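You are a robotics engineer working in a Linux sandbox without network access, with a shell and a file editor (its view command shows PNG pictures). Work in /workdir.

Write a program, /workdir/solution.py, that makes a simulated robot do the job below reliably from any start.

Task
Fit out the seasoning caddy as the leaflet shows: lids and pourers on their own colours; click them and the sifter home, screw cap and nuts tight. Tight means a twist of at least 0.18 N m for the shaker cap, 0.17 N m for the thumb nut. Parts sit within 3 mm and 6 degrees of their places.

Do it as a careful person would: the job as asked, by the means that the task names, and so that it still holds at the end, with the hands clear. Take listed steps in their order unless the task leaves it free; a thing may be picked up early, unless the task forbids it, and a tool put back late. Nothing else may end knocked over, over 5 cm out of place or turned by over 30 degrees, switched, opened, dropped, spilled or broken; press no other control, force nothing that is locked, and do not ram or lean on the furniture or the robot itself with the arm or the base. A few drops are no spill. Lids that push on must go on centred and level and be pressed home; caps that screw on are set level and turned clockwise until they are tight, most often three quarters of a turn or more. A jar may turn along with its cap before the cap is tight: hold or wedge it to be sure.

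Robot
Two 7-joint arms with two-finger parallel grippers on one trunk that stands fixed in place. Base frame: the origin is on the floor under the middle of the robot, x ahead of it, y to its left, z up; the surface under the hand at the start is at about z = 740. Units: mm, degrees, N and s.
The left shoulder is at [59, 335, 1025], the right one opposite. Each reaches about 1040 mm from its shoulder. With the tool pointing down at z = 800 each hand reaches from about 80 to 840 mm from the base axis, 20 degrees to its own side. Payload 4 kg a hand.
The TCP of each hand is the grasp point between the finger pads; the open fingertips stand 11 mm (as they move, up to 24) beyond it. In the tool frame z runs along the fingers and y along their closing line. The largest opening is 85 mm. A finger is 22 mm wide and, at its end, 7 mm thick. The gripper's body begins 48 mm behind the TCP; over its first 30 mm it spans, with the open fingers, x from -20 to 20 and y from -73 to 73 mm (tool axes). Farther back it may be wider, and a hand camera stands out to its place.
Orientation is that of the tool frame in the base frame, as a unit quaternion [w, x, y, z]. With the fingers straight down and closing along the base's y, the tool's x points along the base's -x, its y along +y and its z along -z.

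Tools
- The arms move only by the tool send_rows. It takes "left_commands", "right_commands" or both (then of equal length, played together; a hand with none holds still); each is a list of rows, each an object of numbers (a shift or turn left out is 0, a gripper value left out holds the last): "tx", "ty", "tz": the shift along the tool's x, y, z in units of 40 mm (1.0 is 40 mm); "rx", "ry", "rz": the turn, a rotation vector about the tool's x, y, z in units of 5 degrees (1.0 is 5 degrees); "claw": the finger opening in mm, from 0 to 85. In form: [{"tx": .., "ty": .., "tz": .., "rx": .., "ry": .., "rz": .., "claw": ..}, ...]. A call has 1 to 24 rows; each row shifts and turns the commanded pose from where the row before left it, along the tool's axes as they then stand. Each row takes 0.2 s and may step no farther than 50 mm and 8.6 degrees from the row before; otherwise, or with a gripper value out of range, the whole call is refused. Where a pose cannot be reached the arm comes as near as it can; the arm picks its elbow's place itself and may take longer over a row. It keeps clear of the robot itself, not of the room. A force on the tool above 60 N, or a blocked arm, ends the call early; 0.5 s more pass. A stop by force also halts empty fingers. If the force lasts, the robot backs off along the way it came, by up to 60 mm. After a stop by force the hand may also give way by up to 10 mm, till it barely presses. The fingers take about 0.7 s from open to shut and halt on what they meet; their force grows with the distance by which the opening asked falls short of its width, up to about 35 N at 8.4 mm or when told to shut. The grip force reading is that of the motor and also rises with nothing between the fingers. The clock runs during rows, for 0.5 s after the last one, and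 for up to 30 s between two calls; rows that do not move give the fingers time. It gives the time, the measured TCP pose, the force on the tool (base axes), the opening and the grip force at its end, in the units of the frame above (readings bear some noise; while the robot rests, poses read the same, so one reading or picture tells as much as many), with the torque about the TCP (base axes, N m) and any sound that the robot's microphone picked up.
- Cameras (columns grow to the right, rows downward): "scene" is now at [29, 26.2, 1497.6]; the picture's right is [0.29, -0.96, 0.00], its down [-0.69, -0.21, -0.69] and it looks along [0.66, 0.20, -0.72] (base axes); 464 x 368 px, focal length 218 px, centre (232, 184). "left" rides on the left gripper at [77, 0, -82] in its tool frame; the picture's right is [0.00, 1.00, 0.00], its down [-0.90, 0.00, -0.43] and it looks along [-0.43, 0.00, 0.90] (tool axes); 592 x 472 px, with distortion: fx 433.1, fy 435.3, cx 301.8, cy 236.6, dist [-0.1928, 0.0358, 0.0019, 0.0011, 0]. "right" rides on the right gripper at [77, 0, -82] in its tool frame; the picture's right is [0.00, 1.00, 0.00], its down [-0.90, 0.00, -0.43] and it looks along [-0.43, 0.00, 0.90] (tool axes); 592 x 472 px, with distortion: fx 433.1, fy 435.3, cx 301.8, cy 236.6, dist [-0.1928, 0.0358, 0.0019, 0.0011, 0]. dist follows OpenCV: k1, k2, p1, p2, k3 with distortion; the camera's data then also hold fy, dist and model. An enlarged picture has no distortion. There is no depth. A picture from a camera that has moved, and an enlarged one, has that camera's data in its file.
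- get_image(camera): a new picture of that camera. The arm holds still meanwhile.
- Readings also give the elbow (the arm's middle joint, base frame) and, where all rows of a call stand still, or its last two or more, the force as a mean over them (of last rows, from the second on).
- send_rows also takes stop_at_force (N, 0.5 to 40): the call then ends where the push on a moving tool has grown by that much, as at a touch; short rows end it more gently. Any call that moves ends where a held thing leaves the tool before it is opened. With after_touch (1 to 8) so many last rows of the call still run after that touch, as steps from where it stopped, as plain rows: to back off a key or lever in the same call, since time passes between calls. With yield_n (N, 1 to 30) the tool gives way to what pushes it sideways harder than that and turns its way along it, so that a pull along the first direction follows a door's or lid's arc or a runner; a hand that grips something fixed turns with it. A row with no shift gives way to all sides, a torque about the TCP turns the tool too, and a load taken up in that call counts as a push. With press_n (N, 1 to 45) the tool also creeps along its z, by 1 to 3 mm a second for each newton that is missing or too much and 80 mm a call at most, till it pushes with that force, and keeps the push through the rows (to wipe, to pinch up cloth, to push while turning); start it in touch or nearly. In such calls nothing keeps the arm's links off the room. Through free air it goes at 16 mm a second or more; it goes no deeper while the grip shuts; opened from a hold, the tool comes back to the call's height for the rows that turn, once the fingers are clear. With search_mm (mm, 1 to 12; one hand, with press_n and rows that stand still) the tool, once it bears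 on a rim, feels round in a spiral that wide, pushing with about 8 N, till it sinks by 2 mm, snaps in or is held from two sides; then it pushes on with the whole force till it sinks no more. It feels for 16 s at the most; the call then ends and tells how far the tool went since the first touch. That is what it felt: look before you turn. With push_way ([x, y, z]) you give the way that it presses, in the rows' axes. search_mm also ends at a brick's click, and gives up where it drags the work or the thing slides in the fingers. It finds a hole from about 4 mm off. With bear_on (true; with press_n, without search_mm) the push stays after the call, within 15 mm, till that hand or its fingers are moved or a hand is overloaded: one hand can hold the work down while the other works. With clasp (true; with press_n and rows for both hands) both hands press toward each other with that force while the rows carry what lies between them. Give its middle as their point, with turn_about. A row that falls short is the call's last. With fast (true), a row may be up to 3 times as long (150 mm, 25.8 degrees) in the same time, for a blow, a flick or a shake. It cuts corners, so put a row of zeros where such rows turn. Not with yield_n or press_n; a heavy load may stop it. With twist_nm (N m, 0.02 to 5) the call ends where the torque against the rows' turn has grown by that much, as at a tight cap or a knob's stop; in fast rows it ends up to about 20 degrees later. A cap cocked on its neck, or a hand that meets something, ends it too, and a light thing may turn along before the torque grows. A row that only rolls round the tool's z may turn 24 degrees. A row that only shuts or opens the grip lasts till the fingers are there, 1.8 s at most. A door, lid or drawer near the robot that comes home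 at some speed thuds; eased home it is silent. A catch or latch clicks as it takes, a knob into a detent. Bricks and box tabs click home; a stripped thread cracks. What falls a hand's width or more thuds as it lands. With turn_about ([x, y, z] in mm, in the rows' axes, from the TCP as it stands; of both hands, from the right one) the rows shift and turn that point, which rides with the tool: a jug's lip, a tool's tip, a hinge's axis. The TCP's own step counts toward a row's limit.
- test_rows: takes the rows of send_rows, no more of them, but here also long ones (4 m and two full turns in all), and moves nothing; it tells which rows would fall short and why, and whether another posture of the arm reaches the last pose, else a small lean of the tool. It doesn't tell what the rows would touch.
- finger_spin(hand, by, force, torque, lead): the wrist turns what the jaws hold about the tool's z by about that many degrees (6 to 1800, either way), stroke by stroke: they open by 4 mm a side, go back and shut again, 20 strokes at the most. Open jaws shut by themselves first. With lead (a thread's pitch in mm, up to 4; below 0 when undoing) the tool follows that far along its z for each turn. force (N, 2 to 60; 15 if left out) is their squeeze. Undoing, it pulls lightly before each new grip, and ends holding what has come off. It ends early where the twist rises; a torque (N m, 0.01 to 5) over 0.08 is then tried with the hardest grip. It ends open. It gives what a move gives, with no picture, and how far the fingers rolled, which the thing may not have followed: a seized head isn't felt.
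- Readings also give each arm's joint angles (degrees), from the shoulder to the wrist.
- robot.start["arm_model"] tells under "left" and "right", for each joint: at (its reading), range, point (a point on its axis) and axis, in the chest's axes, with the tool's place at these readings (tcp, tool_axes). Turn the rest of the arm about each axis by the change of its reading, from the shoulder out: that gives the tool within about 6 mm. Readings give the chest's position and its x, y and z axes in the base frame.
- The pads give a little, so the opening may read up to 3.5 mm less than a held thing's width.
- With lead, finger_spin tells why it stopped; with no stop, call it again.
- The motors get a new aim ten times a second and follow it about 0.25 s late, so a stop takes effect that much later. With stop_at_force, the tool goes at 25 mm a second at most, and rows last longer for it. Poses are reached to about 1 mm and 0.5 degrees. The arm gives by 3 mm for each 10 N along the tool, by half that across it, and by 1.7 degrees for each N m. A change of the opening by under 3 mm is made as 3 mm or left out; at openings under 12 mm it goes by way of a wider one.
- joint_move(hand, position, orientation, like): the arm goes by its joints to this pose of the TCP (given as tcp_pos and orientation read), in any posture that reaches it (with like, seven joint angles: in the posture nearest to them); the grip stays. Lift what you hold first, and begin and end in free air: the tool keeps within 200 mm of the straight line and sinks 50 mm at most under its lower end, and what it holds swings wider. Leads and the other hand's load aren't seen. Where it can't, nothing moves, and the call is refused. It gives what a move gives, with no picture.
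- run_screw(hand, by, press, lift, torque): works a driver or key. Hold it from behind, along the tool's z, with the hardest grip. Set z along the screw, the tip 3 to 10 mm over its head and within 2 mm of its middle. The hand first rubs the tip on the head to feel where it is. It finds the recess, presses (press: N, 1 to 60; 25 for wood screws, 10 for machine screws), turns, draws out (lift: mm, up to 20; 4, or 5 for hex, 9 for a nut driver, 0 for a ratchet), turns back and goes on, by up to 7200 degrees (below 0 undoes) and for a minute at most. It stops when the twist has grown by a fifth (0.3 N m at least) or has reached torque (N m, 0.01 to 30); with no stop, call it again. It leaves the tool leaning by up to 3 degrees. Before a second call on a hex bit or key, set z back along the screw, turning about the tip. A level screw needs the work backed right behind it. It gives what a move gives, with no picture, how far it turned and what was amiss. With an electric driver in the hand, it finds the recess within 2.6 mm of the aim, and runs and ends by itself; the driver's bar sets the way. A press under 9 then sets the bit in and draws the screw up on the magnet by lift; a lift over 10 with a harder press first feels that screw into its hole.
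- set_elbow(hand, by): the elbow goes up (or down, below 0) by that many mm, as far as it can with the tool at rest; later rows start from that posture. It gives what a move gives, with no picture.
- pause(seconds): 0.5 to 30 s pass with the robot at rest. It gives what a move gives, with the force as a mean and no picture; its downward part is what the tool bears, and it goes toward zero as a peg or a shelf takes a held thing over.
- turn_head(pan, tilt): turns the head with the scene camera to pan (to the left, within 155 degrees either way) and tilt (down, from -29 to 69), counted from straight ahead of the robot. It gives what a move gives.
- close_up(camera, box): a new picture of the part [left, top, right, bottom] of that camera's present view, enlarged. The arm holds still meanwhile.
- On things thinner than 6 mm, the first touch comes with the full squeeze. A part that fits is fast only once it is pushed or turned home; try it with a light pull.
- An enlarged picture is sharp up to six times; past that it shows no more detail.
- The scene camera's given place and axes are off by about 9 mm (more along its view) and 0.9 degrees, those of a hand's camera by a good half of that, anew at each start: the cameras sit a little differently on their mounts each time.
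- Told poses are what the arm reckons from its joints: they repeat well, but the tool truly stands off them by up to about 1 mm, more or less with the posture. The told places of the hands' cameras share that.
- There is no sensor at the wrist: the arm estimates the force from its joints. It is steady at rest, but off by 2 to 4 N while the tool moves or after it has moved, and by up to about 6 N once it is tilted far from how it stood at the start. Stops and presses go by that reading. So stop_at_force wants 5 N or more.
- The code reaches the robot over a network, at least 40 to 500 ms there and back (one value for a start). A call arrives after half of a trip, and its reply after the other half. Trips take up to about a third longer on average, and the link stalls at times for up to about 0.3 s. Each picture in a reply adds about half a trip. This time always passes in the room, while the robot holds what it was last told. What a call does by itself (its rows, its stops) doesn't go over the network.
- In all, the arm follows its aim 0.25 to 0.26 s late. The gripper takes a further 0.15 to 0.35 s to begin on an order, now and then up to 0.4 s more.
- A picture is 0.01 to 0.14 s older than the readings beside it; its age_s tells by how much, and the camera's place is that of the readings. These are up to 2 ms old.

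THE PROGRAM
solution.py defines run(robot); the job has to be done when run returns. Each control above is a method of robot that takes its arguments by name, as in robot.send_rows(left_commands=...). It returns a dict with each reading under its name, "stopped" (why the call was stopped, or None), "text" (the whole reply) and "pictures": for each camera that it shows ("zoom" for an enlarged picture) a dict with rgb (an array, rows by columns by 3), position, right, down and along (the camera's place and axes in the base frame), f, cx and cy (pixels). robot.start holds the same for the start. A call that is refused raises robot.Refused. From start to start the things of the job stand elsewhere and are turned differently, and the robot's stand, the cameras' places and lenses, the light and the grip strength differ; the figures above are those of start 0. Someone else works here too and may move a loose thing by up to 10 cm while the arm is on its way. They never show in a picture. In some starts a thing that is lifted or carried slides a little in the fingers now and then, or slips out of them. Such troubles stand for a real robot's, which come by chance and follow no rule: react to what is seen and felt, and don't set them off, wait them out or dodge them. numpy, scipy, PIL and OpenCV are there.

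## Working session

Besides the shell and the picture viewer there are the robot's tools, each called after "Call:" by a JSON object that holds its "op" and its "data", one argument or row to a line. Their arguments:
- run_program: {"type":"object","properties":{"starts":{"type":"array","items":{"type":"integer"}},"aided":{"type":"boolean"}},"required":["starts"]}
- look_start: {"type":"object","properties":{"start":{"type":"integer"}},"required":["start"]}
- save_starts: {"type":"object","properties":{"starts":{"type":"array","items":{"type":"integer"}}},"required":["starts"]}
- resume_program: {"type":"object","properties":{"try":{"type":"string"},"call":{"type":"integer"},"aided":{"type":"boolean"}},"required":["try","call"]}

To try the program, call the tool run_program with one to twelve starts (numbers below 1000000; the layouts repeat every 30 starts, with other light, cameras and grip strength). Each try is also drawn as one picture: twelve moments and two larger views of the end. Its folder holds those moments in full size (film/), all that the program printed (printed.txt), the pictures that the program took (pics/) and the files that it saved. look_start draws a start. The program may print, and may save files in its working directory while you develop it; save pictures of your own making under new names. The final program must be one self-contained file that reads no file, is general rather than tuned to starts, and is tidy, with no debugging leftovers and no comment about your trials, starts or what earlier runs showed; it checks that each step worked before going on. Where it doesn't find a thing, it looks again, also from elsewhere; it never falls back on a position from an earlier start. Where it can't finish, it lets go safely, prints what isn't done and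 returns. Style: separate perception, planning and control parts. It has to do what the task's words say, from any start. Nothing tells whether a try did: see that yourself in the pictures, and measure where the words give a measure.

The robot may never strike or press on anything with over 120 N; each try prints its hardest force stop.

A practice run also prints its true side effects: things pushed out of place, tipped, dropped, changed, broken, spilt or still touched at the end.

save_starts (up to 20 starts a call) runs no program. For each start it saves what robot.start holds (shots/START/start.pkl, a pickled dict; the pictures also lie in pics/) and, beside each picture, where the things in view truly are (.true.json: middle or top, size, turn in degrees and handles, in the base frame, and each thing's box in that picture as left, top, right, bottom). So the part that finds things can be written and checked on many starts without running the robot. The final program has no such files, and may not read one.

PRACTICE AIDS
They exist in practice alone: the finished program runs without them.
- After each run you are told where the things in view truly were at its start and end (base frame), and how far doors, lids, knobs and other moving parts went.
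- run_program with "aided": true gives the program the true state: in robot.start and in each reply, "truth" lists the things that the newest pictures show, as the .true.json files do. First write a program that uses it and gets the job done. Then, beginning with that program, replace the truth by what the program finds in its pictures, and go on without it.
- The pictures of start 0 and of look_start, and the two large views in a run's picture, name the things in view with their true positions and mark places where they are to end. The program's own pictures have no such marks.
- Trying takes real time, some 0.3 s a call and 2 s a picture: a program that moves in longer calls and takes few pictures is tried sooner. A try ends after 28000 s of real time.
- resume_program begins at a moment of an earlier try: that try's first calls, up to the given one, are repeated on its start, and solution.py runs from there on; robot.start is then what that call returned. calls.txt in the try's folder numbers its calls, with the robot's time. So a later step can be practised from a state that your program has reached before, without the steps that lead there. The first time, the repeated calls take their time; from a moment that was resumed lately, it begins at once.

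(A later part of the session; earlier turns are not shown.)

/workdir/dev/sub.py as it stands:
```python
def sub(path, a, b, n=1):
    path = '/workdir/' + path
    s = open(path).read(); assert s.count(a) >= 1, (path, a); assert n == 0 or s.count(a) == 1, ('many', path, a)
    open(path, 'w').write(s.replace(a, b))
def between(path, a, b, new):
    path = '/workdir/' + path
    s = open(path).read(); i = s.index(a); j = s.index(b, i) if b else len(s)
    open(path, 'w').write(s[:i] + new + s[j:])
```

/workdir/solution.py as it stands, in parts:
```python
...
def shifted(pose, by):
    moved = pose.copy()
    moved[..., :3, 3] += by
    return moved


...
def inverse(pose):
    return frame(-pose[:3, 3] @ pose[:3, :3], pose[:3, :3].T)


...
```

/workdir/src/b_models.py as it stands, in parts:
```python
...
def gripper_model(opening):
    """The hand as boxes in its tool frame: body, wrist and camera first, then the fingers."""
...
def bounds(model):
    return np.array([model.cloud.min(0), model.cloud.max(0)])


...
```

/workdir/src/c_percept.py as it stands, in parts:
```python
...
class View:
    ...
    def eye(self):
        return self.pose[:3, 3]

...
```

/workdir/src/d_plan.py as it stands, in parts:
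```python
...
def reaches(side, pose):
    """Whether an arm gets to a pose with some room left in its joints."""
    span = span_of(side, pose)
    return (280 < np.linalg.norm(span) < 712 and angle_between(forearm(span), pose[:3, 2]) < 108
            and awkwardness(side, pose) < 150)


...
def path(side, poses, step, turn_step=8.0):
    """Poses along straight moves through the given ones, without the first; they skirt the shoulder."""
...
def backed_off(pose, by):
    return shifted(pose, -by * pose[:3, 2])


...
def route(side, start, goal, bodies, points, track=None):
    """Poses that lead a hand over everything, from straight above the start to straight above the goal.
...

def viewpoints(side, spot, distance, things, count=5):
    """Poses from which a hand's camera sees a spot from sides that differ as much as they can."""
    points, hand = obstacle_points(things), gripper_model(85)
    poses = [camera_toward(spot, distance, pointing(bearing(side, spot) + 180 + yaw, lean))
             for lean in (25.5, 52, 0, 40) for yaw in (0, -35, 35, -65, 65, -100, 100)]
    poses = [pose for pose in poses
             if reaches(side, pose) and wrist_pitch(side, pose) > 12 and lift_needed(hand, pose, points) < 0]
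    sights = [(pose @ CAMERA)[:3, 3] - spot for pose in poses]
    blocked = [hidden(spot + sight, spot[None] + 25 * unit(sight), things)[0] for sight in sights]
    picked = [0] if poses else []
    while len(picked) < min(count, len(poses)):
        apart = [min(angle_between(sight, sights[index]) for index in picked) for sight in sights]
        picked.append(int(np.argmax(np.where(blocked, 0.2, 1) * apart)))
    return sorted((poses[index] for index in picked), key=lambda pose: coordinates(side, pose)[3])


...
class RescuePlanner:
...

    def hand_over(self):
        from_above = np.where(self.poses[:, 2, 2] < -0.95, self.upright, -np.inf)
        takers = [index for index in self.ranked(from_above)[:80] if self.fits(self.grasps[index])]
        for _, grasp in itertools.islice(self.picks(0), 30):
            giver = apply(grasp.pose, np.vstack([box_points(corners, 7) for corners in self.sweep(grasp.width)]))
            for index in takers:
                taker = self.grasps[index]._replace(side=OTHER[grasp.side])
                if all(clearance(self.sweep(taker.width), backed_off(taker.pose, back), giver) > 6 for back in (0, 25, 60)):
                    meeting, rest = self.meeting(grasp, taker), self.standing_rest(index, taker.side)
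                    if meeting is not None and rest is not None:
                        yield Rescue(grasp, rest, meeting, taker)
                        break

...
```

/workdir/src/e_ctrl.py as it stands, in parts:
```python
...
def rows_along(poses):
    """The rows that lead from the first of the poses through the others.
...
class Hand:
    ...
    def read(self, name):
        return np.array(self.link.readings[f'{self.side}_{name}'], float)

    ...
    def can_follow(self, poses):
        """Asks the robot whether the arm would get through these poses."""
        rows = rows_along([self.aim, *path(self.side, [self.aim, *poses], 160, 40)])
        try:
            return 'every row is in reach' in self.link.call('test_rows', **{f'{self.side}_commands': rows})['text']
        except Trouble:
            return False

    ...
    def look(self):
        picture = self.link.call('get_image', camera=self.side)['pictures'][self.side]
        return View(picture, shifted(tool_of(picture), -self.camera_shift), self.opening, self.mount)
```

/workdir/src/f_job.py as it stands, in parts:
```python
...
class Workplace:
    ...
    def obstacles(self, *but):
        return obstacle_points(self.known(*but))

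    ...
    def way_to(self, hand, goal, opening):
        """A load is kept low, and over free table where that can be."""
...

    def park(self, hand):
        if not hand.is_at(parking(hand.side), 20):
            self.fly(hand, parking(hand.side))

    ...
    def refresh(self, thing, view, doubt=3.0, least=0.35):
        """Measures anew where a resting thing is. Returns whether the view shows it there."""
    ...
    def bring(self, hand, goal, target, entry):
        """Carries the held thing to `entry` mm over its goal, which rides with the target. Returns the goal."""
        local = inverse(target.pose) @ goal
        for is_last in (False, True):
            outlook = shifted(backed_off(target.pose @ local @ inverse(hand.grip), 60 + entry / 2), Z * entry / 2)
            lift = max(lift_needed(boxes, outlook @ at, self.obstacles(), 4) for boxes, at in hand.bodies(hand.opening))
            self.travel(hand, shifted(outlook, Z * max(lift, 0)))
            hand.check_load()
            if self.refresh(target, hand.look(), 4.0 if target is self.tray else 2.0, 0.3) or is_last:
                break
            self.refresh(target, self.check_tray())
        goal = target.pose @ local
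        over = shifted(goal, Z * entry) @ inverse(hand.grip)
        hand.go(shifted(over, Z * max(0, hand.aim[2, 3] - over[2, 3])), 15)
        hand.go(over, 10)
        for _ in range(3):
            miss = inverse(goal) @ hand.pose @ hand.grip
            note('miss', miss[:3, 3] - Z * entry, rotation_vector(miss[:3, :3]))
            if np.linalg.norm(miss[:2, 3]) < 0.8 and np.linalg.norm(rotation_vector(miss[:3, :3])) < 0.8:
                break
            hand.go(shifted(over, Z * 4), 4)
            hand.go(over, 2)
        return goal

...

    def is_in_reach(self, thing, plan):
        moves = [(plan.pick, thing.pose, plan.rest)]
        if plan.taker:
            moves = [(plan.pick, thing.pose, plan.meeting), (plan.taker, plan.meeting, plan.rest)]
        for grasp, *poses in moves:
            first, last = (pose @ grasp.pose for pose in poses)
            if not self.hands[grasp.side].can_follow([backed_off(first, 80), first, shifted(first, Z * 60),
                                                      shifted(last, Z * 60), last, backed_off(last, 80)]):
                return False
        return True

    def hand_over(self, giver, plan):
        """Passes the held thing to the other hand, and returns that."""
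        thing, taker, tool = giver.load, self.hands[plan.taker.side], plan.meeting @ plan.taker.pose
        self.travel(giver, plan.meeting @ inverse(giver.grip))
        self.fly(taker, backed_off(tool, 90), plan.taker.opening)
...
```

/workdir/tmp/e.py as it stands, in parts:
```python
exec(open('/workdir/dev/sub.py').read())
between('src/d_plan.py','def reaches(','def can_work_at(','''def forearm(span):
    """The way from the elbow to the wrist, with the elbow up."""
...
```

```bash
cd /workdir; cat src/c_percept.py
```

```text
# ====================================================================== perception

# hue and its spread, least and most saturation, least and most brightness against the table
COLOURS = {
    'green': (125, 35, 0.22, 1.1, 0.02, 3), 'blue': (216, 20, 0.35, 1.1, 0.02, 3),
    'yellow': (42, 12, 0.55, 1.1, 0.05, 3), 'red': (3, 11, 0.60, 1.1, 0.03, 3),
    'pink': (-7, 14, 0.20, 0.80, 0.05, 3), 'black': (0, 999, -1, 0.25, -1, 0.45),
    'brass': (44, 13, 0.50, 1.1, 0.05, 3),
    'bamboo': (35, 9, 0.34, 0.85, 0.12, 3), 'walnut': (21, 13, 0.22, 0.90, 0.04, 1.1)}

CAMERA = frame((77, 0, -82), rotation(Y * -25.5) @ rotation(Z * 90))   # in the tool frame, as built
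UNSEEN = 0.4                               # a mask's value behind the fingers and outside the picture


class View:
    """A hand camera's picture, with the hand's pose and the fingers' opening at that time."""

    def __init__(self, picture, tool, opening, mount):
        self.rgb, self.tool, self.opening = picture['rgb'], tool, opening
        self.pose = tool @ CAMERA @ offset(mount)
        self.focal = np.array([picture['f'], picture.get('fy', picture['f'])])
        self.centre = np.array([picture['cx'], picture['cy']]) - 0.5
        self.lens = np.zeros(5) if picture.get('dist') is None else np.array(picture['dist'], float)
        self.size = np.array(self.rgb.shape[1::-1])
        self.smooth = cv2.GaussianBlur(np.sqrt(self.rgb.astype(np.float32) * 255), (0, 0), 0.7)
        self.masks, self.hsv = {}, None

    @property
    def eye(self):
        return self.pose[:3, 3]

    def move_by(self, motion):
        self.tool, self.pose = motion @ self.tool, motion @ self.pose

    def project(self, points):
        q = (points - self.eye) @ self.pose[:3, :3]
        depth = np.maximum(q[..., 2], 1)
        x, y = q[..., 0] / depth, q[..., 1] / depth
        k1, k2, p1, p2, k3 = self.lens
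        r2 = np.minimum(x * x + y * y, 1.6)
        k = 1 + r2 * (k1 + r2 * (k2 + r2 * k3))
        return np.stack([x * k + 2 * p1 * x * y + p2 * (r2 + 2 * x * x),
                         y * k + 2 * p2 * x * y + p1 * (r2 + 2 * y * y)], -1) * self.focal + self.centre

    def inside(self, pixels, border=4):
        return ((pixels > border) & (pixels < self.size - 1 - border)).all(-1)

    def rays(self, pixels):
        xy = ((pixels - self.centre) / self.focal).reshape(-1, 1, 2)
        xy = cv2.undistortPoints(xy, np.eye(3), self.lens).reshape(-1, 2)
        return np.hstack([xy, np.ones((len(xy), 1))]) @ self.pose[:3, :3].T

    def on_plane(self, pixels, height):
        rays = self.rays(pixels)
        return self.eye + rays * (height - self.eye[2]) / np.minimum(rays[:, 2:], -0.05)

    def clear_of_fingers(self, points):
        back = inverse(self.tool)
        return ~cut_by_boxes(gripper_model(self.opening)[4:], apply(back, points), apply(back, self.eye), 1.2)

    def mask(self, colour):
        """How well each pixel has that colour, from 0 to 1; the grey table sets the white point."""
        if self.hsv is None:
            image = cv2.GaussianBlur(self.rgb.astype(np.float32), (0, 0), 1.0)
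            high, low = image.max(2), image.min(2)
            pale = (high - low < 0.33 * high) & (high >= np.percentile(high, 50)) & (low < 250)
            white = np.median(image[pale], axis=0) if pale.sum() > 2000 else np.full(3, 180, np.float32)
            self.hsv = cv2.split(cv2.cvtColor(image / white, cv2.COLOR_RGB2HSV))
        if colour not in self.masks:
            h, s, v = self.hsv
            if colour == 'dotted':
                size = int(6 * self.focal[0] / (self.eye[2] - TABLE)) // 2 * 2 + 3
                around = cv2.morphologyEx(v, cv2.MORPH_CLOSE, cv2.getStructuringElement(cv2.MORPH_ELLIPSE, (size, size)))
                margins = [(0.85 - v / (around + 1e-3)) / 0.2, (around - 0.5) / 0.1]
            elif colour == 'white':
                size = int(50 * self.focal[0] / (self.eye[2] - TABLE))
                around = cv2.morphologyEx(v, cv2.MORPH_OPEN, np.ones((size, size)))
                margins = [(v / (around + 1e-3) - 1.15) / 0.1, (0.22 - s) / 0.1]
            else:
                hue, spread, s0, s1, v0, v1 = COLOURS[colour]
                margins = [(spread - np.abs(nearest_angle(h, hue) - hue)) / 6, (s - s0) / 0.1, (s1 - s) / 0.1,
                           (v - v0) / 0.04, (v1 - v) / 0.1]
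            if colour == 'bamboo':
                chroma = np.where(margins[0] > -0.5, s * v, 0)
                size = int(14 * self.focal[0] / (self.eye[2] - TABLE))
                margins.append((chroma / (cv2.dilate(chroma, np.ones((size, size))) + 1e-3) - 0.7) / 0.4)
                margins.append((chroma - 0.22) / 0.1)
            mask = np.clip(np.min(margins, axis=0) + 0.5, 0, 1).astype(np.float32)
            for corners in gripper_model(self.opening)[4:]:
                outline = self.project(apply(self.tool, box_points(corners + [[-1], [1]], 10)))
                cv2.fillConvexPoly(mask, cv2.convexHull(outline.astype(np.int32)), UNSEEN)
            self.masks[colour] = mask
        return self.masks[colour]

    def colour_at(self, colour, points):
        """The mask's value where the points appear."""
        uv = self.project(points).astype(np.float32)
        flat = uv.reshape(len(uv), -1, 2)
        values = [cv2.remap(self.mask(colour), part, None, cv2.INTER_LINEAR, borderValue=UNSEEN)
                  for part in np.array_split(flat, len(flat) // 30000 + 1)]
        return np.vstack(values).reshape(uv.shape[:-1])

    def edges_across(self, pixels, normals, reach):
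        """For each pixel the strongest edges along its normal: their offsets and their weights."""
        along = normals[:, ::-1] * (-1, 1)
        steps = np.arange(-np.ceil(reach) - 1, np.ceil(reach) + 1.1, 0.5)
        grid = pixels[:, None] + normals[:, None] * steps[:, None]
        profile = sum(cv2.remap(self.smooth, (grid + k * along[:, None]).astype(np.float32), None, cv2.INTER_LINEAR,
                                borderMode=cv2.BORDER_REPLICATE) for k in (-2, -1, 0, 1, 2)) / 5
        slope = np.linalg.norm(profile[:, 2:] - profile[:, :-2], axis=2)
        a, b, c = slope[:, :-2], slope[:, 1:-1], slope[:, 2:]
        place = steps[2:-2] + 0.25 * (a - c) / np.minimum(a - 2 * b + c, -1e-6)
        weight = np.where((b >= a) & (b > c), b * b / (b * b + 36), 0)
        best = np.argsort(-weight, axis=1)[:, :int(np.clip(reach / 2, 3, 8))]
        return np.take_along_axis(place, best, 1), np.take_along_axis(weight, best, 1)


def tool_of(picture):
    """The hand's pose that follows from the place given for its camera."""
    u, _, vt = np.linalg.svd(np.array([picture['right'], picture['down'], picture['along']], float).T)
    return frame(picture['position'], u @ vt) @ inverse(CAMERA)


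def hidden(eye, points, things, margin=1.0):
    """Which of the points lie behind one of the things."""
    behind = np.zeros(len(points), bool)
    for thing in things:
        back = inverse(thing.pose)
        local, local_eye = apply(back, points), apply(back, eye)
        near = ~behind & cut_by_boxes(bounds(thing.model)[None], local, local_eye, margin)
        behind[near] = thing.model.hides(local[near], local_eye, margin)
    return behind


def visible_contour(view, model, pose, others):
    """The model's edge points and their directions that the view shows, in the base frame."""
    points, tangents = model.contour(apply(inverse(pose), view.eye))
    points, tangents = apply(pose, points), tangents @ pose[:3, :3].T
    seen = view.inside(view.project(points)) & view.clear_of_fingers(points)
    seen[seen] = ~hidden(view.eye, points[seen], others)
    return points[seen], tangents[seen]


class EdgeFit:
    """The edges near a model's contour, and how the contour moves with each unknown."""

    def __init__(self):
        self.blocks = []

    def add(self, view, points, tangents, motions, spread):
        """motions: the points' motion per unknown, each scaled to that unknown's present doubt."""
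        if len(points) < 4:
            return
        pixels = view.project(points)
        normals = unit(view.project(points + 0.1 * tangents) - pixels)[:, ::-1] * (1, -1)
        jacobian = np.stack([((view.project(points + 0.01 * m) - pixels) * normals).sum(1) * 100 for m in motions], 1)
        reach = np.clip(2.5 * np.percentile(np.linalg.norm(jacobian * spread, axis=1), 90), 3, 60)
        place, weight = view.edges_across(pixels, normals, reach)
        pad = ((0, 0), (0, 8 - place.shape[1]))
        scale = np.maximum(1, 0.25 * view.focal[0] / np.linalg.norm(points - view.eye, axis=1))[:, None]
        self.blocks.append((jacobian / scale, np.pad(place, pad) / scale, np.pad(weight, pad)))

    def solve(self, at, spread):
        """The best step of the unknowns (in units of their prior doubt), and the share of edges met."""
        if not self.blocks:
            return 0 * at, 0.0
        jacobian, place, weight = (np.vstack(part) for part in zip(*self.blocks))
        rows = np.arange(len(place))

        def match(step, width):
            miss = place - (jacobian @ step)[:, None]
            agreement = weight * np.exp(-0.5 * (miss / width) ** 2)
            best = agreement.argmax(1)
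            return miss[rows, best], agreement[rows, best]

        def descend(step, widths):
            for width in widths:
                miss, agreement = match(step, width)
                weighted = jacobian.T * agreement * 0.3 / width ** 2
                step = step + np.linalg.solve(weighted @ jacobian + np.eye(len(at)), weighted @ miss - at - step)
            return 0.3 * match(step, 0.8)[1].sum() - 0.5 * ((at + step) ** 2).sum(), step

        coarse = max(0.8, 0.15 * np.percentile(np.linalg.norm(jacobian * spread, axis=1), 80))
        starts = np.zeros((1, len(at)))
        if coarse > 0.8 or spread > 0.9:
            trials = np.random.default_rng(0).uniform(-2.2, 2.2, (400 * len(at), len(at))) * spread
            few = rows[::len(rows) // 200 + 1]
            miss = place[few].astype(np.float32) - (trials @ jacobian[few].T).astype(np.float32)[..., None]
            score = (weight[few].astype(np.float32) * np.exp(-0.5 * (miss / coarse) ** 2)).max(2).sum(1)
            starts = np.vstack([starts, trials[np.argsort(-score)[:10]]])
        widths = np.geomspace(coarse * 1.3, 0.7, 8)
        step = max((descend(start, widths) for start in starts), key=lambda result: result[0])[1]
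        return step, float(match(step, 1.0)[1].mean())


def motions_about(points, about, doubt):
    """How points move for each shift along, and each turn about, the axes of a frame."""
    axes, arm = about[:3, :3].T, points - about[:3, 3]
    ways = [np.tile(axis, (len(points), 1)) for axis in axes] + [np.radians(np.cross(axis, arm)) for axis in axes]
    return [way * size for way, size in zip(ways, doubt) if size > 0]


def fit_pose(model, pose, views, doubt, others=(), about=None):
    """Lays a model's edges onto the pictures. Returns its pose and the share of edges that were met.

    doubt: how far the pose may be off, as three shifts and three turns in the frame `about`.
    """
    about = frame(pose[:3, 3]) if about is None else about
    doubt = np.array(doubt, float)
    unknowns, result, support = np.zeros((doubt > 0).sum()), pose, 0.0
    for spread in (1.0, 0.25, 0.05):
        fit = EdgeFit()
        for view in views:
            points, tangents = visible_contour(view, model, result, others)
            centre = shifted(about, apply(result @ inverse(pose), about[:3, 3]) - about[:3, 3])
            fit.add(view, points, tangents, motions_about(points, centre, doubt), spread)
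        step, support = fit.solve(unknowns, spread)
        unknowns = unknowns + step
        six = np.zeros(6)
        six[doubt > 0] = unknowns * doubt[doubt > 0]
        result = about @ offset(six) @ inverse(about) @ pose
    return result, support


def remeasure(thing, view, doubt, others):
    """A thing's pose after a slide on what it rests on, and the share of edges that bear it out."""
    joined = thing.joined()
    model = Assembly([(part.model, inverse(thing.pose) @ part.pose) for part in [thing, *joined]])
    spin = 0 if isinstance(thing.model, Lathe) and thing.is_upright else doubt / 3
    return fit_pose(model, thing.pose, [view], (doubt, doubt, 0, 0, 0, spin),
                    [other for other in others if other not in joined], frame(thing.middle))


def divider_seen(view, divider, pose, others, sinkings):
    """A divider's pose in a view from the side, where it may be that much lower than thought, or tipped."""
    guesses = [shifted(pose, -Z * sunk) for sunk in sinkings]
    guesses += [turned(pose, pose[:3, 1] * tip, pose[:3, 3] + Z * 32) for tip in (-5, 5)]
    fits = [fit_pose(divider.model, guess, [view], (4.5, 0.7, 2.5, 1, 2, 0.3), others, guess @ frame(Z * DIVIDER_HEIGHT / 2))
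            for guess in guesses]
    note('divider', *[(round(s, 2), (inverse(pose) @ p)[:3, 3].round(1).tolist(), round(rotation_vector((inverse(pose) @ p)[:3, :3])[1], 1).item()) for p, s in fits])
    return max(fits, key=lambda fit: fit[1])


def calibrate(views, tray_pose, tray_doubt, mount):
    """Finds how a camera sits on its hand, and the tray's pose, from views of the tray from all sides."""
    tray_doubt, mount_doubt = np.array(tray_doubt, float), np.array([4, 4, 8, 0.6, 0.6, 0.6])
    tray_six, mount_six, result = np.zeros(6), np.array(mount, float), tray_pose
    for spread in (1.0, 0.5, 0.2, 0.1, 0.03):
        fit = EdgeFit()
        for view in views:
            view.pose = view.tool @ CAMERA @ offset(mount_six)
            points, tangents = visible_contour(view, TRAY, result, ())
            fit.add(view, points, tangents, motions_about(points, frame(result[:3, 3]), tray_doubt)
                    + [-m for m in motions_about(points, view.pose, mount_doubt)], spread)
        free = tray_doubt > 0
        step, support = fit.solve(np.hstack([tray_six[free] / tray_doubt[free], mount_six / mount_doubt]), spread)
        tray_six[free] += step[:4] * tray_doubt[free]
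        mount_six += step[4:] * mount_doubt
        result = shifted(turned(tray_pose, tray_six[3:], tray_pose[:3, 3]), tray_six[:3])
    return mount_six, result, support


def colour_template(model, axes):
    """Points inside a part's coloured piece, and two rings just outside it, for the part turned by axes."""
    patch = model.patch @ axes.T
    core = model.patch[np.random.default_rng(0).choice(len(patch), 48)]
    middle = (model.patch.min(0) + model.patch.max(0)) / 2
    core = (core + np.clip(middle - core, -2, 2)) @ axes.T
    hull = patch[ConvexHull(patch[:, :2]).vertices] * (1, 1, 0)
    rim = np.vstack([np.linspace(a, b, int(np.linalg.norm(b - a) / 2) + 1) for a, b in zip(hull, np.roll(hull, -1, 0))])
    rim = rim[np.linspace(0, len(rim) - 1, 24).astype(int)]
    rim = rim + 5 * unit(np.cross(np.roll(rim, -1, 0) - np.roll(rim, 1, 0), Z))
    return core, np.stack([rim + Z * patch[:, 2].min(), rim + Z * patch[:, 2].max()])
< truncated lines 274-284 >
...een @ axes.T).mean(1)
    core, halo = colour_template(thing.model, axes)
    score = seen(core).mean(1) * (1 - seen(halo).min(1).mean(1))
    patch = thing.model.patch
    if isinstance(thing.model, Solid) and thing.model is not TRAY:
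        end = patch[patch[:, 0] > patch[:, 0].max() - 2]
        for side in (1, -1):
            tips = np.array([(side * end[:, 0].max(), 0, z) for z in (end[:, 2].min(), end[:, 2].max())])
            within, beyond = (seen((tips + X * side * step) @ axes.T) for step in (-7, 7))
            score = score * (0.5 + 0.5 * within.mean(1) * (1 - beyond.min(1)))
    return score


def sightings(view, thing, base, others=(), near=None, within=0.0):
    """Where a thing that stands at the height `base` may be in a view, as (merit, pose), the best first."""
    patch = thing.model.patch
    is_round = isinstance(thing.model, Lathe)
    rows, columns = np.nonzero(view.mask(thing.colour) > 0.5)
    if not len(rows):
        return []
    level = patch[:, 2].max() if thing.colour == 'dotted' else (patch[:, 2].min() + patch[:, 2].max()) / 2
    spots = view.on_plane(np.stack([columns, rows], 1).astype(float), base + level)[:, :2]
    if near is not None:
        spots = spots[np.linalg.norm(spots - near[:2], axis=1) < within]
    pitch = 1.0 if thing.colour == 'dotted' else np.clip(np.ptp(patch[:, 1]) / 14, 3, 10)
    spots = np.unique(np.round(spots / pitch), axis=0) * pitch
    if not len(spots):
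        return []
    positions = np.hstack([spots, np.full((len(spots), 1), base)])
    yaws = [0] if is_round else np.arange(0, 180, 3)
    scores = np.array([colour_scores(view, thing, rotation(Z * yaw), positions) for yaw in yaws])
    score, yaw = scores.max(0), np.array(yaws)[scores.argmax(0)]
    found, least = [], max(0.15, 0.5 * score.max())
    while score.max() > least and len(found) < 5:
        best = score.argmax()
        doubt = (pitch / 2 + 2, pitch / 2 + 2, 0, 0, 0, 0 if is_round else 2)
        pose, support = fit_pose(thing.model, standing(positions[best], yaw[best]), [view], doubt, others)
        found.append((support * colour_scores(view, thing, pose[:3, :3], pose[None, :3, 3])[0], pose))
        score[np.linalg.norm(positions - positions[best], axis=1) < 22] = 0
    return sorted(found, key=lambda item: -item[0])


def overlaps(thing, pose, other):
    """Whether a thing at that pose would take up the place of another."""
    if other.model in (TRAY, PLATE, RACK, LEAFLET):
        return False
    inside = apply(inverse(other.pose) @ pose, thing.model.patch)
    low, high = other.model.patch.min(0) - 3, other.model.patch.max(0) + 3
    if isinstance(other.model, Lathe):
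        return (np.hypot(inside[:, 0], inside[:, 1]) < other.model.radius - 3).any()
    return ((inside > low) & (inside < high))[:, :2].all(1).mean() > 0.15


def like(thing, pose):
    """Of the poses that look the same as this upright one, that which is turned most like the thing was."""
    if thing.pose is None:
        return pose
    if isinstance(thing.model, Lathe):
        return frame(pose[:3, 3], thing.pose[:3, :3])
    return pose if pose[:3, 0] @ thing.pose[:3, 0] > 0 else pose @ standing((0, 0, 0), 180)


def identify(views, wanted, known, near=None, within=0.0):
    """Gives each wanted thing that shows in the views its pose; the surest sightings are taken first."""
    kinds = {(thing.model, thing.colour): thing for thing in wanted}
    found = [(merit, kind, pose) for kind, thing in kinds.items() for view in views
             for merit, pose in sightings(view, thing, thing.base, known, near, within)]
    placed = []
    for merit, kind, pose in sorted(found, key=lambda item: -item[0]):
        thing = next((t for t in wanted if (t.model, t.colour) == kind and t not in placed), None)
        if thing and merit > 0.33 and not any(overlaps(thing, pose, other) for other in [*known, *placed]):
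            note('found', thing.name, merit, pose[:3, 3], heading(pose[:3, 0]))
            thing.pose = like(thing, pose)
            placed.append(thing)
    return placed


def faces_front(view, tray_pose):
    """Whether the brass plate lies on the side that the tray's pose takes for the front."""
    plate = np.array([(x, -y, WALL) for x in range(-24, 25, 6) for y in (73, 76)], float)
    front, back = (view.colour_at('walnut', apply(tray_pose, plate * (1, s, 1))[None]).mean() for s in (1, -1))
    return front < back + 0.2


def tray_guesses(view, tray):
    """Poses that a tray which has been moved may have, filled or not; the likeliest first."""
    rim = np.vstack([line((-109, y, WALL), (109, y, WALL), 12) for y in (74, -74)]
                    + [line((x * end, -y, WALL), (x * end, y, WALL), 8) for end in (1, -1) for x, y in ((109, 74), (125, 12), (160, 12))])
    outside = np.vstack([line((-109, y, 0), (109, y, 0), 12) for y in (100, -100)] + [[(150 * s, 45 * t, 0)] * 4 for s, t in SIDES])
    shifts = np.stack(np.meshgrid(*[np.arange(-130, 131, 5.0)] * 2, 0), -1).reshape(-1, 1, 3)
    poses = [turned(tray.pose, Z * yaw, tray.position) for yaw in range(-30, 31, 3)]
    scores = np.array([view.colour_at('walnut', shifts + apply(pose, rim)).mean(1)
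                       - view.colour_at('walnut', shifts + apply(pose, outside)).mean(1) for pose in poses])
    return [shifted(poses[yaw], shifts[scores[yaw].argmax(), 0]) for yaw in np.argsort(-scores.max(1))[:3]]


class Outline:
    """What a view tells of a thing's outline near a spot: where its colour shows, and where it could."""

    def __init__(self, view, thing, known, spot):
        reach = np.linalg.norm(np.ptp(np.vstack(thing.model.lumps), axis=0)) / 2 + 18
        distance = np.linalg.norm(spot - view.eye)
        self.view, self.size = view, 72 if reach < 70 else 110
        self.pitch = 2 * reach * view.focal[0] / distance / self.size
        self.corner = view.project(spot) - self.pitch * self.size / 2
        pixels = self.corner + self.pitch * np.indices((self.size, self.size)).reshape(2, -1).T[:, ::-1]
        rays = unit(view.rays(pixels))
        in_front, far = (view.eye + rays * depth for depth in (distance - 8, 2 * distance))
        colour = view.colour_at(tint(thing), far[:, None])[:, 0]
        telling = view.inside(pixels) & view.clear_of_fingers(far) & ~hidden(view.eye, in_front, known)
        telling &= ~((colour > 0.3) & hidden(view.eye, far, lookalikes(thing, known), 2.0))
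        self.weight, self.colour = (part.reshape(self.size, -1).astype(np.float32) for part in (telling, telling * colour))

    def agreement(self, model, poses):
        """For each pose, the area that outline and colour share, and the area of both together."""
        corners = [np.einsum('nij,kj->nki', poses[:, :3, :3], lump) + poses[:, None, :3, 3] for lump in model.lumps]
        corners = [np.round((self.view.project(c) - self.corner) / self.pitch * 8).astype(np.int32) for c in corners]
        shared, covered = np.zeros((2, len(poses)))
        for index in range(len(poses)):
            canvas = np.zeros((self.size, self.size), np.float32)
            for lump in corners:
                cv2.fillConvexPoly(canvas, cv2.convexHull(lump[index]), 1, shift=3)
            shared[index], covered[index] = np.vdot(canvas, self.colour), np.vdot(canvas, self.weight)
        return shared, covered + 0.6 * (self.colour.sum() - shared) + 1


def tint(thing):
    return 'white' if thing.colour == 'dotted' else thing.colour


def lookalikes(thing, known):
    """The known things that may show this one's colour."""
    kin = next((group for group in (('yellow', 'brass', 'bamboo'), ('red', 'pink')) if thing.colour in group), ())
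    return [other for other in known if other.colour in (thing.colour, 'printed', *kin)]


def clues(view, thing, known):
    """The spots where a view shows a thing's colour that the known things don't account for, the likeliest first."""
    rows, columns = np.nonzero(view.mask(tint(thing)) > 0.5)
    if not len(rows):
        return []
    spare = ~hidden(view.eye, view.on_plane(np.stack([columns, rows], 1).astype(float), TABLE), lookalikes(thing, known), 3.0)
    image = np.zeros(view.rgb.shape[:2], np.uint8)
    image[rows[spare], columns[spare]] = 1
    image = cv2.morphologyEx(image, cv2.MORPH_OPEN, np.ones((3, 3)))
    _, _, stats, centres = cv2.connectedComponentsWithStats(cv2.morphologyEx(image, cv2.MORPH_CLOSE, np.ones((7, 7))))
    sides = np.sort(np.ptp(np.vstack(thing.model.lumps), axis=0))
    shares = stats[1:, cv2.CC_STAT_AREA] * ((view.eye[2] - TABLE) / view.focal[0]) ** 2 / (0.75 * sides[1] * sides[2])
    return [view.on_plane(centres[1:][index][None], TABLE + 20)[0]
            for index in np.argsort(np.abs(np.log(shares))) if 0.15 < shares[index] < 4]


def middle_of_colour(views, thing, known, spot):
    """The middle of the space near a spot that has the thing's colour in all views."""
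    reach = np.ptp(np.vstack(thing.model.lumps), axis=0).max() / 2 + 25
    across = np.linspace(-reach, reach, 25)
    grid = np.stack(np.meshgrid(spot[0] + across, spot[1] + across, np.arange(TABLE - 20, TABLE + 130, 5)), -1).reshape(-1, 3)
    weight = np.ones(len(grid))
    for view in views:
        weight *= view.colour_at(tint(thing), grid[:, None])[:, 0] + 0.03
        likely = weight > 0.01
        beyond = view.eye + 2 * (grid[likely] - view.eye)
        weight[likely] *= np.where(hidden(view.eye, beyond, lookalikes(thing, known), 2.0), 0.25, 1)
    weight = weight ** 3 + 1e-30
    return weight @ grid / weight.sum()


class Hunt:
    """Finds the pose of a thing that lies anyhow near a spot: by its outline in several views, then by its edges."""

    def __init__(self, views, thing, known, spot):
        self.views, self.model, self.known = views, thing.model, known
        self.corners = np.vstack(thing.model.lumps)
        self.centre = frame((self.corners.min(0) + self.corners.max(0)) / 2)
        self.middle = middle_of_colour(views, thing, known, spot)
        self.outlines = [Outline(view, thing, known, self.middle) for view in views]
        self.random = np.random.default_rng(0)

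    def overlap(self, poses):
        poses = np.array(poses)
        shared, whole = np.sum([outline.agreement(self.model, poses) for outline in self.outlines], axis=0)
        sunk = TABLE - (poses[:, 2, :3] @ self.corners.T + poses[:, 2, 3:]).min(1)
        return shared / whole - 0.01 * np.maximum(sunk - 1, 0)

    def nudged(self, pose, six):
        return pose @ self.centre @ offset(six) @ inverse(self.centre)

    def first_guesses(self):
        """The few attitudes that cover the colour best and differ from each other."""
        is_round = isinstance(self.model, Lathe)
        poses = [frame(self.middle, rotation(Z * yaw) @ rotation(X * roll)) @ inverse(self.centre)
                 for roll in range(0, 181, 30) for yaw in range(0, 360, 360 if is_round and roll % 180 == 0 else 15)]
        picked, axes = [], [2] if is_round else [0, 2]
        for index in np.argsort(-self.overlap(poses)):
            if all(np.abs(np.diag(poses[index][:3, :3].T @ other[:3, :3])[axes]).min() < 0.85 for other in picked):
                picked.append(poses[index])
        return picked[:5]

    def climb(self, pose):
        """A random search for the best overlap nearby."""
        scale = (4, 4, 5, 12, 12, 0) if isinstance(self.model, Lathe) else (14, 5, 5, 12, 7, 7)
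        for spread in np.geomspace(1.1, 0.15, 9):
            steps = self.random.normal(size=(36, 6)) * spread * scale
            scores = self.overlap([self.nudged(pose, step) for step in steps])
            best = steps[np.argsort(-scores)]
            poses = [self.nudged(pose, step) for step in (0 * best[0], best[0], best[:6].mean(0), 2 * best[:6].mean(0))]
            pose = poses[np.argmax(self.overlap(poses))]
        return pose

    def candidates(self):
        """Rough poses, with those that have the same outline."""
        rough = [self.climb(pose) for pose in self.first_guesses()]
        rough = [rough[index] for index in np.argsort(-self.overlap(rough))[:3]]
        if self.model is HANDLE:
            level = standing((rough[0] @ self.centre)[:3, 3], heading(rough[0][:3, 0])) @ inverse(self.centre)
            rolled = [self.nudged(level, (0, 0, 0, roll, 0, 0)) for roll in range(-105, 106, 15)]
            return [pose for pose in rolled if apply(pose, HANDLE.cloud)[:, 2].min() > TABLE - 20] or rough
        return rough + [self.climb(self.nudged(pose, (0, 0, 0, 180, 0, 0))) for pose in rough]

    def best(self):
        """The likeliest pose and its merit, from 0 to 1."""
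        doubt, results = (2, 2, 2, 5, 5, 0) if isinstance(self.model, Lathe) else (2.5, 2, 3, 5, 2, 2), []
        for pose in self.candidates():
            for _ in range(2):
                pose, support = fit_pose(self.model, pose, self.views, doubt, self.known, pose @ self.centre)
            count = sum(len(visible_contour(view, self.model, pose, self.known)[0]) for view in self.views)
            share = max(self.overlap([pose])[0], 0)
            results.append((count * (support - 0.25) * share ** 2, settled(self.model, pose), support * share))
        return max(results, key=lambda result: result[0])[1:]


def settled(model, pose):
    """A found pose, made exact where the part plainly stands, lies level or rests on the table."""
    middle, axes, up = bounds(model).mean(0), pose[:3, :3], pose[2, :3]
    is_round = isinstance(model, Lathe)
    for face in (Z, -Z, unit(up * (1, 1, 0)) if is_round else Y * np.sign(up[1])):
        if angle_between(face, up) < 6:
            axes = rotation(swing(axes @ face, Z)) @ axes
    if is_round:
        axes = rotation(Z * heading(axes[:, 2])) @ rotation(Y * angle_between(axes[:, 2], Z))
    pose = frame(apply(pose, middle) - axes @ middle, axes)
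    gap = apply(pose, model.cloud)[:, 2].min() - TABLE
    return shifted(pose, -Z * gap) if gap < 3.5 else pose


def likely_spots(views, thing, known, near, ground):
    """The clues on the table in all views, without repeats; those that are close to `near` come earlier."""
    spots = []
    for rank in sorted([(index + np.linalg.norm((spot - near)[:2]) / 50, *spot) for view in views
                        for index, spot in enumerate(clues(view, thing, known)) if ground.may_bear(spot)]):
        if all(np.linalg.norm(rank[1:] - spot) > 25 for spot in spots):
            spots.append(np.array(rank[1:]))
    return spots


def find_anyhow(views, thing, known, near, ground):
    """The likeliest pose of a thing that may lie anyhow and anywhere in the views, and its merit."""
    hunts = [Hunt(views, thing, known, spot) for spot in [*likely_spots(views, thing, known, near, ground)[:8], near]]
    hunts.sort(key=lambda hunt: -hunt.overlap(hunt.first_guesses()[:1])[0])
    results = [(pose, merit) for pose, merit in (hunt.best() for hunt in hunts[:3]) if ground.may_bear(pose[:3, 3])]
    return max(results, key=lambda result: result[1], default=(None, 0.0))
```

```bash
cd /workdir; cp -r src src_bak_0235; grep -n "can_follow\|way_to\|\.bodies(" src/*.py dev/hooks.py dev/x1[45].py; cat dev/sub.py; cat dev/hooks.py | head -80; cat dev/x15.py
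```

```text
src/e_ctrl.py:87:    def can_follow(self, poses):
src/f_job.py:53:            way = self.way_to(hand, goal, opening)
src/f_job.py:63:    def way_to(self, hand, goal, opening):
src/f_job.py:65:        points, bodies = self.obstacles(), hand.bodies(max(hand.opening, opening or 0))
src/f_job.py:277:            lift = max(lift_needed(boxes, outlook @ at, self.obstacles(), 4) for boxes, at in hand.bodies(hand.opening))
src/f_job.py:358:            if not self.hands[grasp.side].can_follow([backed_off(first, 80), first, shifted(first, Z * 60),
def sub(path, a, b, n=1):
    path = '/workdir/' + path
    s = open(path).read(); assert s.count(a) >= 1, (path, a); assert n == 0 or s.count(a) == 1, ('many', path, a)
    open(path, 'w').write(s.replace(a, b))
def between(path, a, b, new):
    path = '/workdir/' + path
    s = open(path).read(); i = s.index(a); j = s.index(b, i) if b else len(s)
    open(path, 'w').write(s[:i] + new + s[j:])


# ---- dev hooks
import pickle, time, traceback, os
np.set_printoptions(suppress=True, precision=2, linewidth=200)
_log = open('log.txt', 'w'); _n = [0, 0, 0.0]; _t0 = time.time()
def note(*a):
    print('[%d p%d %.0fs]' % (_n[0], _n[1], _n[2]), *[('%.2f' % x if isinstance(x, (float, np.floating)) else x) for x in a], file=_log, flush=True)
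class Spy:
    def __init__(s, r): s.r = r; s.start = r.start; s.Refused = r.Refused
    def __getattr__(s, name):
        def call(**k):
            if time.time() - _t0 > CAP_: note('TIME CAP'); print('TIME CAP'); raise SystemExit
            _n[0] += 1; rep = getattr(s.r, name)(**k); _n[2] = rep.get('t', _n[2])
            if name == 'get_image': TRUTH[0] = rep.get('truth')
            extra = [l for l in rep['text'].split('\n') if l and not l.startswith(('t:', 'left_', 'right_', 'chest', 'head', 'left joints', 'right joints', 'stops so far'))]
            if (extra or rep['stopped']) and name not in ('get_image', 'close_up'): note('  <' + name + '>', rep['stopped'], '|', ' / '.join(extra)[:300])
            return rep
        return call
TRUTH = [None]
def truth_of(*names):
    t = TRUTH[0]
    if t is None: return ''
    t = t.get('things', t) if isinstance(t, dict) else t
    return [(x['name'], x.get('centre'), x.get('yaw'), x.get('tilt')) for x in t if any(n in x['name'] for n in names)]
NAMES={'black cruet':'soy','green cruet':'vinegar','shaker':'chilli shaker','blue pot':'salt pot','pink pot':'sugar pot','yellow pot':'pepper pot'}
def truth_near(thing):
    r = truth_of(NAMES.get(thing.name, thing.name.split()[-1] if thing.model in (POURER, LID, NUT) else thing.name))
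    return r and [x[1:] for x in r]
_look = Hand.look
def _saving_look(self, *a, **k):
    v = _look(self, *a, **k); _n[1] += 1
    os.makedirs('v', exist_ok=True)
    sp = unit(span_of(self.side, self.pose)); el = self.read('elbow') - SHOULDER[self.side]; el = el - sp * (el @ sp); up = unit(Z - sp * sp[2])
    note('  posture', self.side, round(np.degrees(np.arctan2(np.cross(up, el) @ sp, up @ el))), self.read('joint angles').round().astype(int), round(coordinates(self.side, self.pose)[3] - easy_yaw(self.side, self.pose[:3, 3])), round(wrist_pitch(self.side, self.pose)))
    cv2.imwrite('v/%03d.png' % _n[1], v.rgb[..., ::-1])
    j = JOB[0]
    pickle.dump(dict(side=self.side, tool=v.tool, opening=v.opening, mount=self.mount, focal=v.focal, centre=v.centre, lens=v.lens,
                     load=self.load and j.things.index(self.load), grip=self.grip, poses=[t.pose for t in j.things], rack=j.rack.pose, lost=[t.is_lost for t in j.things], call=_n[0]), open('v/%03d.pkl' % _n[1], 'wb'))
    return v
Hand.look = _saving_look
JOB = [None]
_init = Job.__init__
def _job_init(self, robot):
    _init(self, robot); JOB[0] = self
Job.__init__ = _job_init
def checkpoint(job, thing):
    k = [s[0] for s in job.steps()].index(thing) if thing else 19
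    note('=========== step', k, thing and thing.name, 'call', _n[0], 'real', round(time.time() - _t0))
    order = lambda l: [job.things.index(t) for t in l if t in job.things]
    pickle.dump(dict(poses=[t.pose for t in job.things + [job.rack, job.leaflet]], ground=job.ground.__dict__, riders=[order(t.riders) for t in job.things], shorts=order(job.shorts), nuts=order(job.nuts), n=list(_n),
                     hands={s: (h.mount, h.camera_shift, h.aim) for s, h in job.hands.items()}), open('cp%d.pkl' % k, 'wb'))
    if k >= STOP: raise SystemExit
def restore(job, path):
    d = pickle.load(open(path, 'rb'))
    for t, p in zip(job.things + [job.rack, job.leaflet], d['poses']): t.pose = p
    for t, r in zip(job.things, d['riders']):
        for i in r: job.things[i].mount_on(t)
    job.ground = Ground(job.things)
    if 'ground' in d: job.ground.__dict__.update(d['ground'])
    job.shorts = [job.things[i] for i in d['shorts']]; job.nuts = [job.things[i] for i in d['nuts']]; _n[:] = d['n']
    for s, (m, c, a) in d['hands'].items(): job.hands[s].mount, job.hands[s].camera_shift, job.hands[s].aim = m, c, a
_run = run
def run(robot):
    robot = Spy(robot)
    try:
        if RESUME:
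            _survey, _steps = Job.survey, Job.steps
            job = Job(robot); restore(job, '/workdir/runs/%s/cp%d.pkl' % RESUME)
            if EXPERIMENT: EXPERIMENT(job, robot)
            else:
                for thing, step, where in job.steps()[RESUME[1]:]:
                    checkpoint(job, thing); job.carry_out(thing, step, where)
                checkpoint(job, None); job.centre_jars(); job.leave()
        elif EXPERIMENT:
            job = Job(robot); job.survey(); checkpoint(job, job.long); EXPERIMENT(job, robot)
        else: _run(robot)
    except SystemExit: pass
    except Exception:
        note(traceback.format_exc()); print(traceback.format_exc().strip().split('\n')[-1][:200])
SHIFT_AT = [0]; CAP_ = 3900; _rng = None; P_DROP = 0
_init2 = Job.__init__
def _job_init2(self, robot):
    global _rng, P_DROP
    _init2(self, robot)
    _rng = np.random.default_rng(int(abs(np.sum(robot.start['pictures']['scene']['position'])) * 1000))
    P_DROP = 0.5; SHIFT_AT[0] = _rng.integers(1, 24)
    note('P_DROP', P_DROP, os.getcwd())
Job.__init__ = _job_init2
DROP = {}
_bring, _send = Workplace.bring, Hand.send
def _bring2(self, hand, goal, target, entry):
    t = hand.load
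    if id(t) not in DROP: DROP[id(t)] = _rng.uniform(0.03, 1.0) if _rng.random() < {HANDLE: 1, POT: 0.3, LONG_DIVIDER: 0.4, SHORT_DIVIDER: 0.4}.get(t.model, 0) else None
    hand.armed = DROP[id(t)]
    try: return _bring(self, hand, goal, target, entry)
    finally: hand.armed = None
def _send2(self, rows, **o):
    if getattr(self, 'armed', None) and self.load and len(rows) > 4 and abs(sum(r.get('tx', 0) ** 2 + r.get('ty', 0) ** 2 for r in rows)) > 0.5:
        k = max(1, int(self.armed * len(rows))); self.armed = DROP[id(self.load)] = None
        _send(self, rows[:k], **o)
        note('INJECT', self.load.name, k, len(rows), (self.pose @ self.grip)[:3, 3])
        _send(self, [{'claw': min(85, self.opening + 5)}, {}, {}]); _send(self, [{'claw': 0}])
        return 'stopped (injected): the held thing left the tool'
    return _send(self, rows, **o)
Workplace.bring, Hand.send = _bring2, _send2
_carry = Job.carry_out
def _carry2(self, thing, step, where):
    try: return _carry(self, thing, step, where)
    except Trouble as t:
        note('GIVEN UP', thing.name, t); print('GIVEN UP', thing.name)
        if thing in (self.long, *self.shorts) or thing.model in (CRUET, SHAKER, POT, HANDLE): raise
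        try: self.let_go()
        except Trouble: pass
Job.carry_out = _carry2

Job.run_down = lambda *a: None
Job.tighten = lambda *a: None
_take = Workplace.take
def _take2(self, thing, goal, *a):
    SHIFT_AT[0] -= 1
    if SHIFT_AT[0] == 0:
        before = self.tray.pose; a_ = _rng.uniform(0, 6.28)
        self.tray.move_to(shifted(turned(before, Z * _rng.uniform(-12, 12), before[:3, 3]), np.array([np.cos(a_), np.sin(a_), 0]) * _rng.uniform(40, 95)))
        goal = self.tray.pose @ inverse(before) @ goal
        note('SHIFT', thing.name, before[:3, 3], self.tray.position)
    return _take(self, thing, goal, *a)
Workplace.take = _take2
```

```bash
cd /workdir; cat > /tmp/e1.py <<'EOF'
exec(open('/workdir/dev/sub.py').read())
J, P, C, E, M = 'src/f_job.py', 'src/d_plan.py', 'src/c_percept.py', 'src/e_ctrl.py', 'src/b_models.py'
sub(J, "            way = self.way_to(hand, goal, opening)\n",
       "            bodies = hand.bodies(max(hand.opening, opening or 0))\n"
       "            way = plan_way(hand.side, hand.aim, goal, bodies, self.obstacles(), self.ground)\n")
between(J, "    def way_to(self", "    def park(self", "")
sub(P, "def viewpoints(side", '''def plan_way(side, start, goal, bodies, points, ground):
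    """A hand's route; a load is kept low, and over free table where that can be."""
    if len(bodies) > 1:
        track = ground.track(*[(pose @ bodies[-1][1])[:2, 3] for pose in (start, goal)], points[::4])
        way = route(side, start, goal, bodies, points[::2], track)
        if all(reaches(side, pose) for pose in way):
            return way
    return route(side, start, goal, bodies, points[::2])


def viewpoints(side''')
between(J, "    def is_in_reach(self", "    def hand_over(self", '''    def is_in_reach(self, thing, plan):
        """Whether the arms would get through a rescue, the ways over the other things included."""
        moves = [(plan.pick, thing.pose, plan.rest)]
        if plan.taker:
            moves = [(plan.pick, thing.pose, plan.meeting), (plan.taker, plan.meeting, plan.rest)]
        for grasp, *poses in moves:
            first, last = (pose @ grasp.pose for pose in poses)
            bodies = [(gripper_model(grasp.width), np.eye(4)), (bounds(thing.model)[None], inverse(grasp.pose))]
            way = plan_way(grasp.side, shifted(first, Z * 25), shifted(last, Z * 25), bodies,
                           self.obstacles(thing), self.ground)
            if not self.hands[grasp.side].can_follow([backed_off(first, 80), first, *way, last, backed_off(last, 80)]):
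                return False
        return True

''')
sub(E, "        rows = rows_along([self.aim, *path(self.side, [self.aim, *poses], 160, 40)])\n",
       "        way = path(self.side, [self.aim, *poses], 20)\n"
       "        rows = rows_along([self.aim, *reversed(way[::-(len(way) // 24 + 1)])])\n")
sub(J, "self.refresh(target, hand.look(), 4.0 if target is self.tray else 2.0, 0.3) or is_last", "self.refresh(target, hand.look(), 4.0 if target is self.tray else 2.0, 0.43) or is_last")
EOF
python3 /tmp/e1.py; python3 dev/build.py final; awk 'length>120{print FILENAME":"NR": "length": "$0}' solution.py; wc -l solution.py; python3 -m pyflakes solution.py 2>&1 | head
```

```text
solution.py:202: 122:         self.cloud = np.vstack([box_points(b, max(spacing, 4)) for b in boxes] + [apply(at, r.cloud) for r, at in rounds])
solution.py:301: 122:         edges += [((163 * s, -14, 3), (163 * s, 14, 3), Z, X * s, 0), ((163 * s, -14, 0), (163 * s, 14, 0), -Z, X * s, 0),
solution.py:467: 121:                 around = cv2.morphologyEx(v, cv2.MORPH_CLOSE, cv2.getStructuringElement(cv2.MORPH_ELLIPSE, (size, size)))
solution.py:632: 125:     fits = [fit_pose(divider.model, guess, [view], (4.5, 0.7, 2.5, 1, 2, 0.3), others, guess @ frame(Z * DIVIDER_HEIGHT / 2))
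solution.py:763: 138:                     + [line((x * end, -y, WALL), (x * end, y, WALL), 8) for end in (1, -1) for x, y in ((109, 74), (125, 12), (160, 12))])
solution.py:764: 132:     outside = np.vstack([line((-109, y, 0), (109, y, 0), 12) for y in (100, -100)] + [[(150 * s, 45 * t, 0)] * 4 for s, t in SIDES])
solution.py:787: 123:         self.weight, self.colour = (part.reshape(self.size, -1).astype(np.float32) for part in (telling, telling * colour))
solution.py:817: 126:     spare = ~hidden(view.eye, view.on_plane(np.stack([columns, rows], 1).astype(float), TABLE), lookalikes(thing, known), 3.0)
solution.py:832: 126:     grid = np.stack(np.meshgrid(spot[0] + across, spot[1] + across, np.arange(TABLE - 20, TABLE + 130, 5)), -1).reshape(-1, 3)
solution.py:1197: 123:     spot = Z * (lowest + 12 * np.cos(np.radians(lean)) + 11 * np.sin(np.radians(lean))) - X * 22 * (model is SHORT_DIVIDER)
solution.py:1259: 125:         return frame((along, (first_sway + second_sway) / 2, (first_height + second_height) / 2), rotation(np.degrees(turn)))
solution.py:1265: 121:         stages.append([*(pose(*at, *np.multiply(sways, (-1) ** k)) for k, at in enumerate(between)), pose(*place, 0, 0)])
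solution.py:1303: 136:             across = unit(np.cross(closing, np.eye(3)[np.argmin(np.abs(closing) + (0, 2e-3, 1e-3 if self.model is HANDLE else -1e-3))]))
solution.py:1305: 127:             for axes, bite in itertools.product(np.stack([across, closing, np.cross(across, closing)], 1) @ turns, (2, 6, 11)):
solution.py:1334: 128:             clearance(gripper_model(grasp.opening), backed_off(grasp.pose, back), self.model.cloud) > 1 for back in (8, 20, 40))
solution.py:1394: 124:                 if all(clearance(self.sweep(taker.width), backed_off(taker.pose, back), giver) > 6 for back in (0, 25, 60)):
solution.py:1774: 131:             spots = likely_spots([view], thing, self.known(thing), np.array([*spot, TABLE]) if last is None else last, self.ground)
solution.py:1851: 125:         is_seen = (self.refresh(thing, view, 2.5, 0.55) or thing.is_upright and identify([view], [thing], others, before, 25)
solution.py:2051: 134:         seen, support = fit_pose(TRAY, self.tray.pose, [view], (2.5, 2.5, 2, 0.3, 0.3, 0.4), [*self.known(self.tray), self.left.load])
solution.py:2114: 122:             astray = {jar: miss for jar, miss in self.measure_jars().items() if jar.riders and np.linalg.norm(miss) > 1.8}
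solution.py:2118: 133:                 grip = plan_upright(closure.position + Z * (height + fingertip(width)), width + 12, self.obstacles(jar, *jar.riders))
solution.py:2303: 123:         print(f'Stopped: {trouble}. Not done:', ', '.join(step[0].name for step in job.steps()[done:]) or 'the last check')
2307 solution.py
python3.13: No module named pyflakes
```

```bash
cd /workdir; sed -n 272,287p src/c_percept.py; for r in runs/039* runs/040*; do grep -h "refresh" $r/log.txt; done | awk '{print $NF}' | sort -n | awk '{b=int($1*20); h[b]++} END{for(i=0;i<20;i++) printf "%.2f:%d ", i/20, h[i]; print ""}'
```

```text
    rim = rim + 5 * unit(np.cross(np.roll(rim, -1, 0) - np.roll(rim, 1, 0), Z))
    return core, np.stack([rim + Z * patch[:, 2].min(), rim + Z * patch[:, 2].max()])


def colour_scores(view, thing, axes, positions):
    """How well the colour fills the part's outline, and no more than that, at each of the positions."""
    def seen(points):
        return view.colour_at(thing.colour, positions.reshape(-1, *[1] * (points.ndim - 1), 3) + points)

    if thing.colour == 'dotted':
        holes, between = (np.vstack([circle(int(r * 3)) * r for r in radii]) + Z * SIFTER.height
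                          for radii in ((6.7, 12.8), (9.8, 17, 18.5)))
        return 2 * seen(holes @ axes.T).mean(1) - 4 * seen(between @ axes.T).mean(1)
    core, halo = colour_template(thing.model, axes)
    score = seen(core).mean(1) * (1 - seen(halo).min(1).mean(1))
    patch = thing.model.patch
0.00:116 0.05:33 0.10:7 0.15:4 0.20:5 0.25:9 0.30:11 0.35:21 0.40:31 0.45:111 0.50:330 0.55:316 0.60:350 0.65:372 0.70:303 0.75:381 0.80:514 0.85:110 0.90:6 0.95:0 
```

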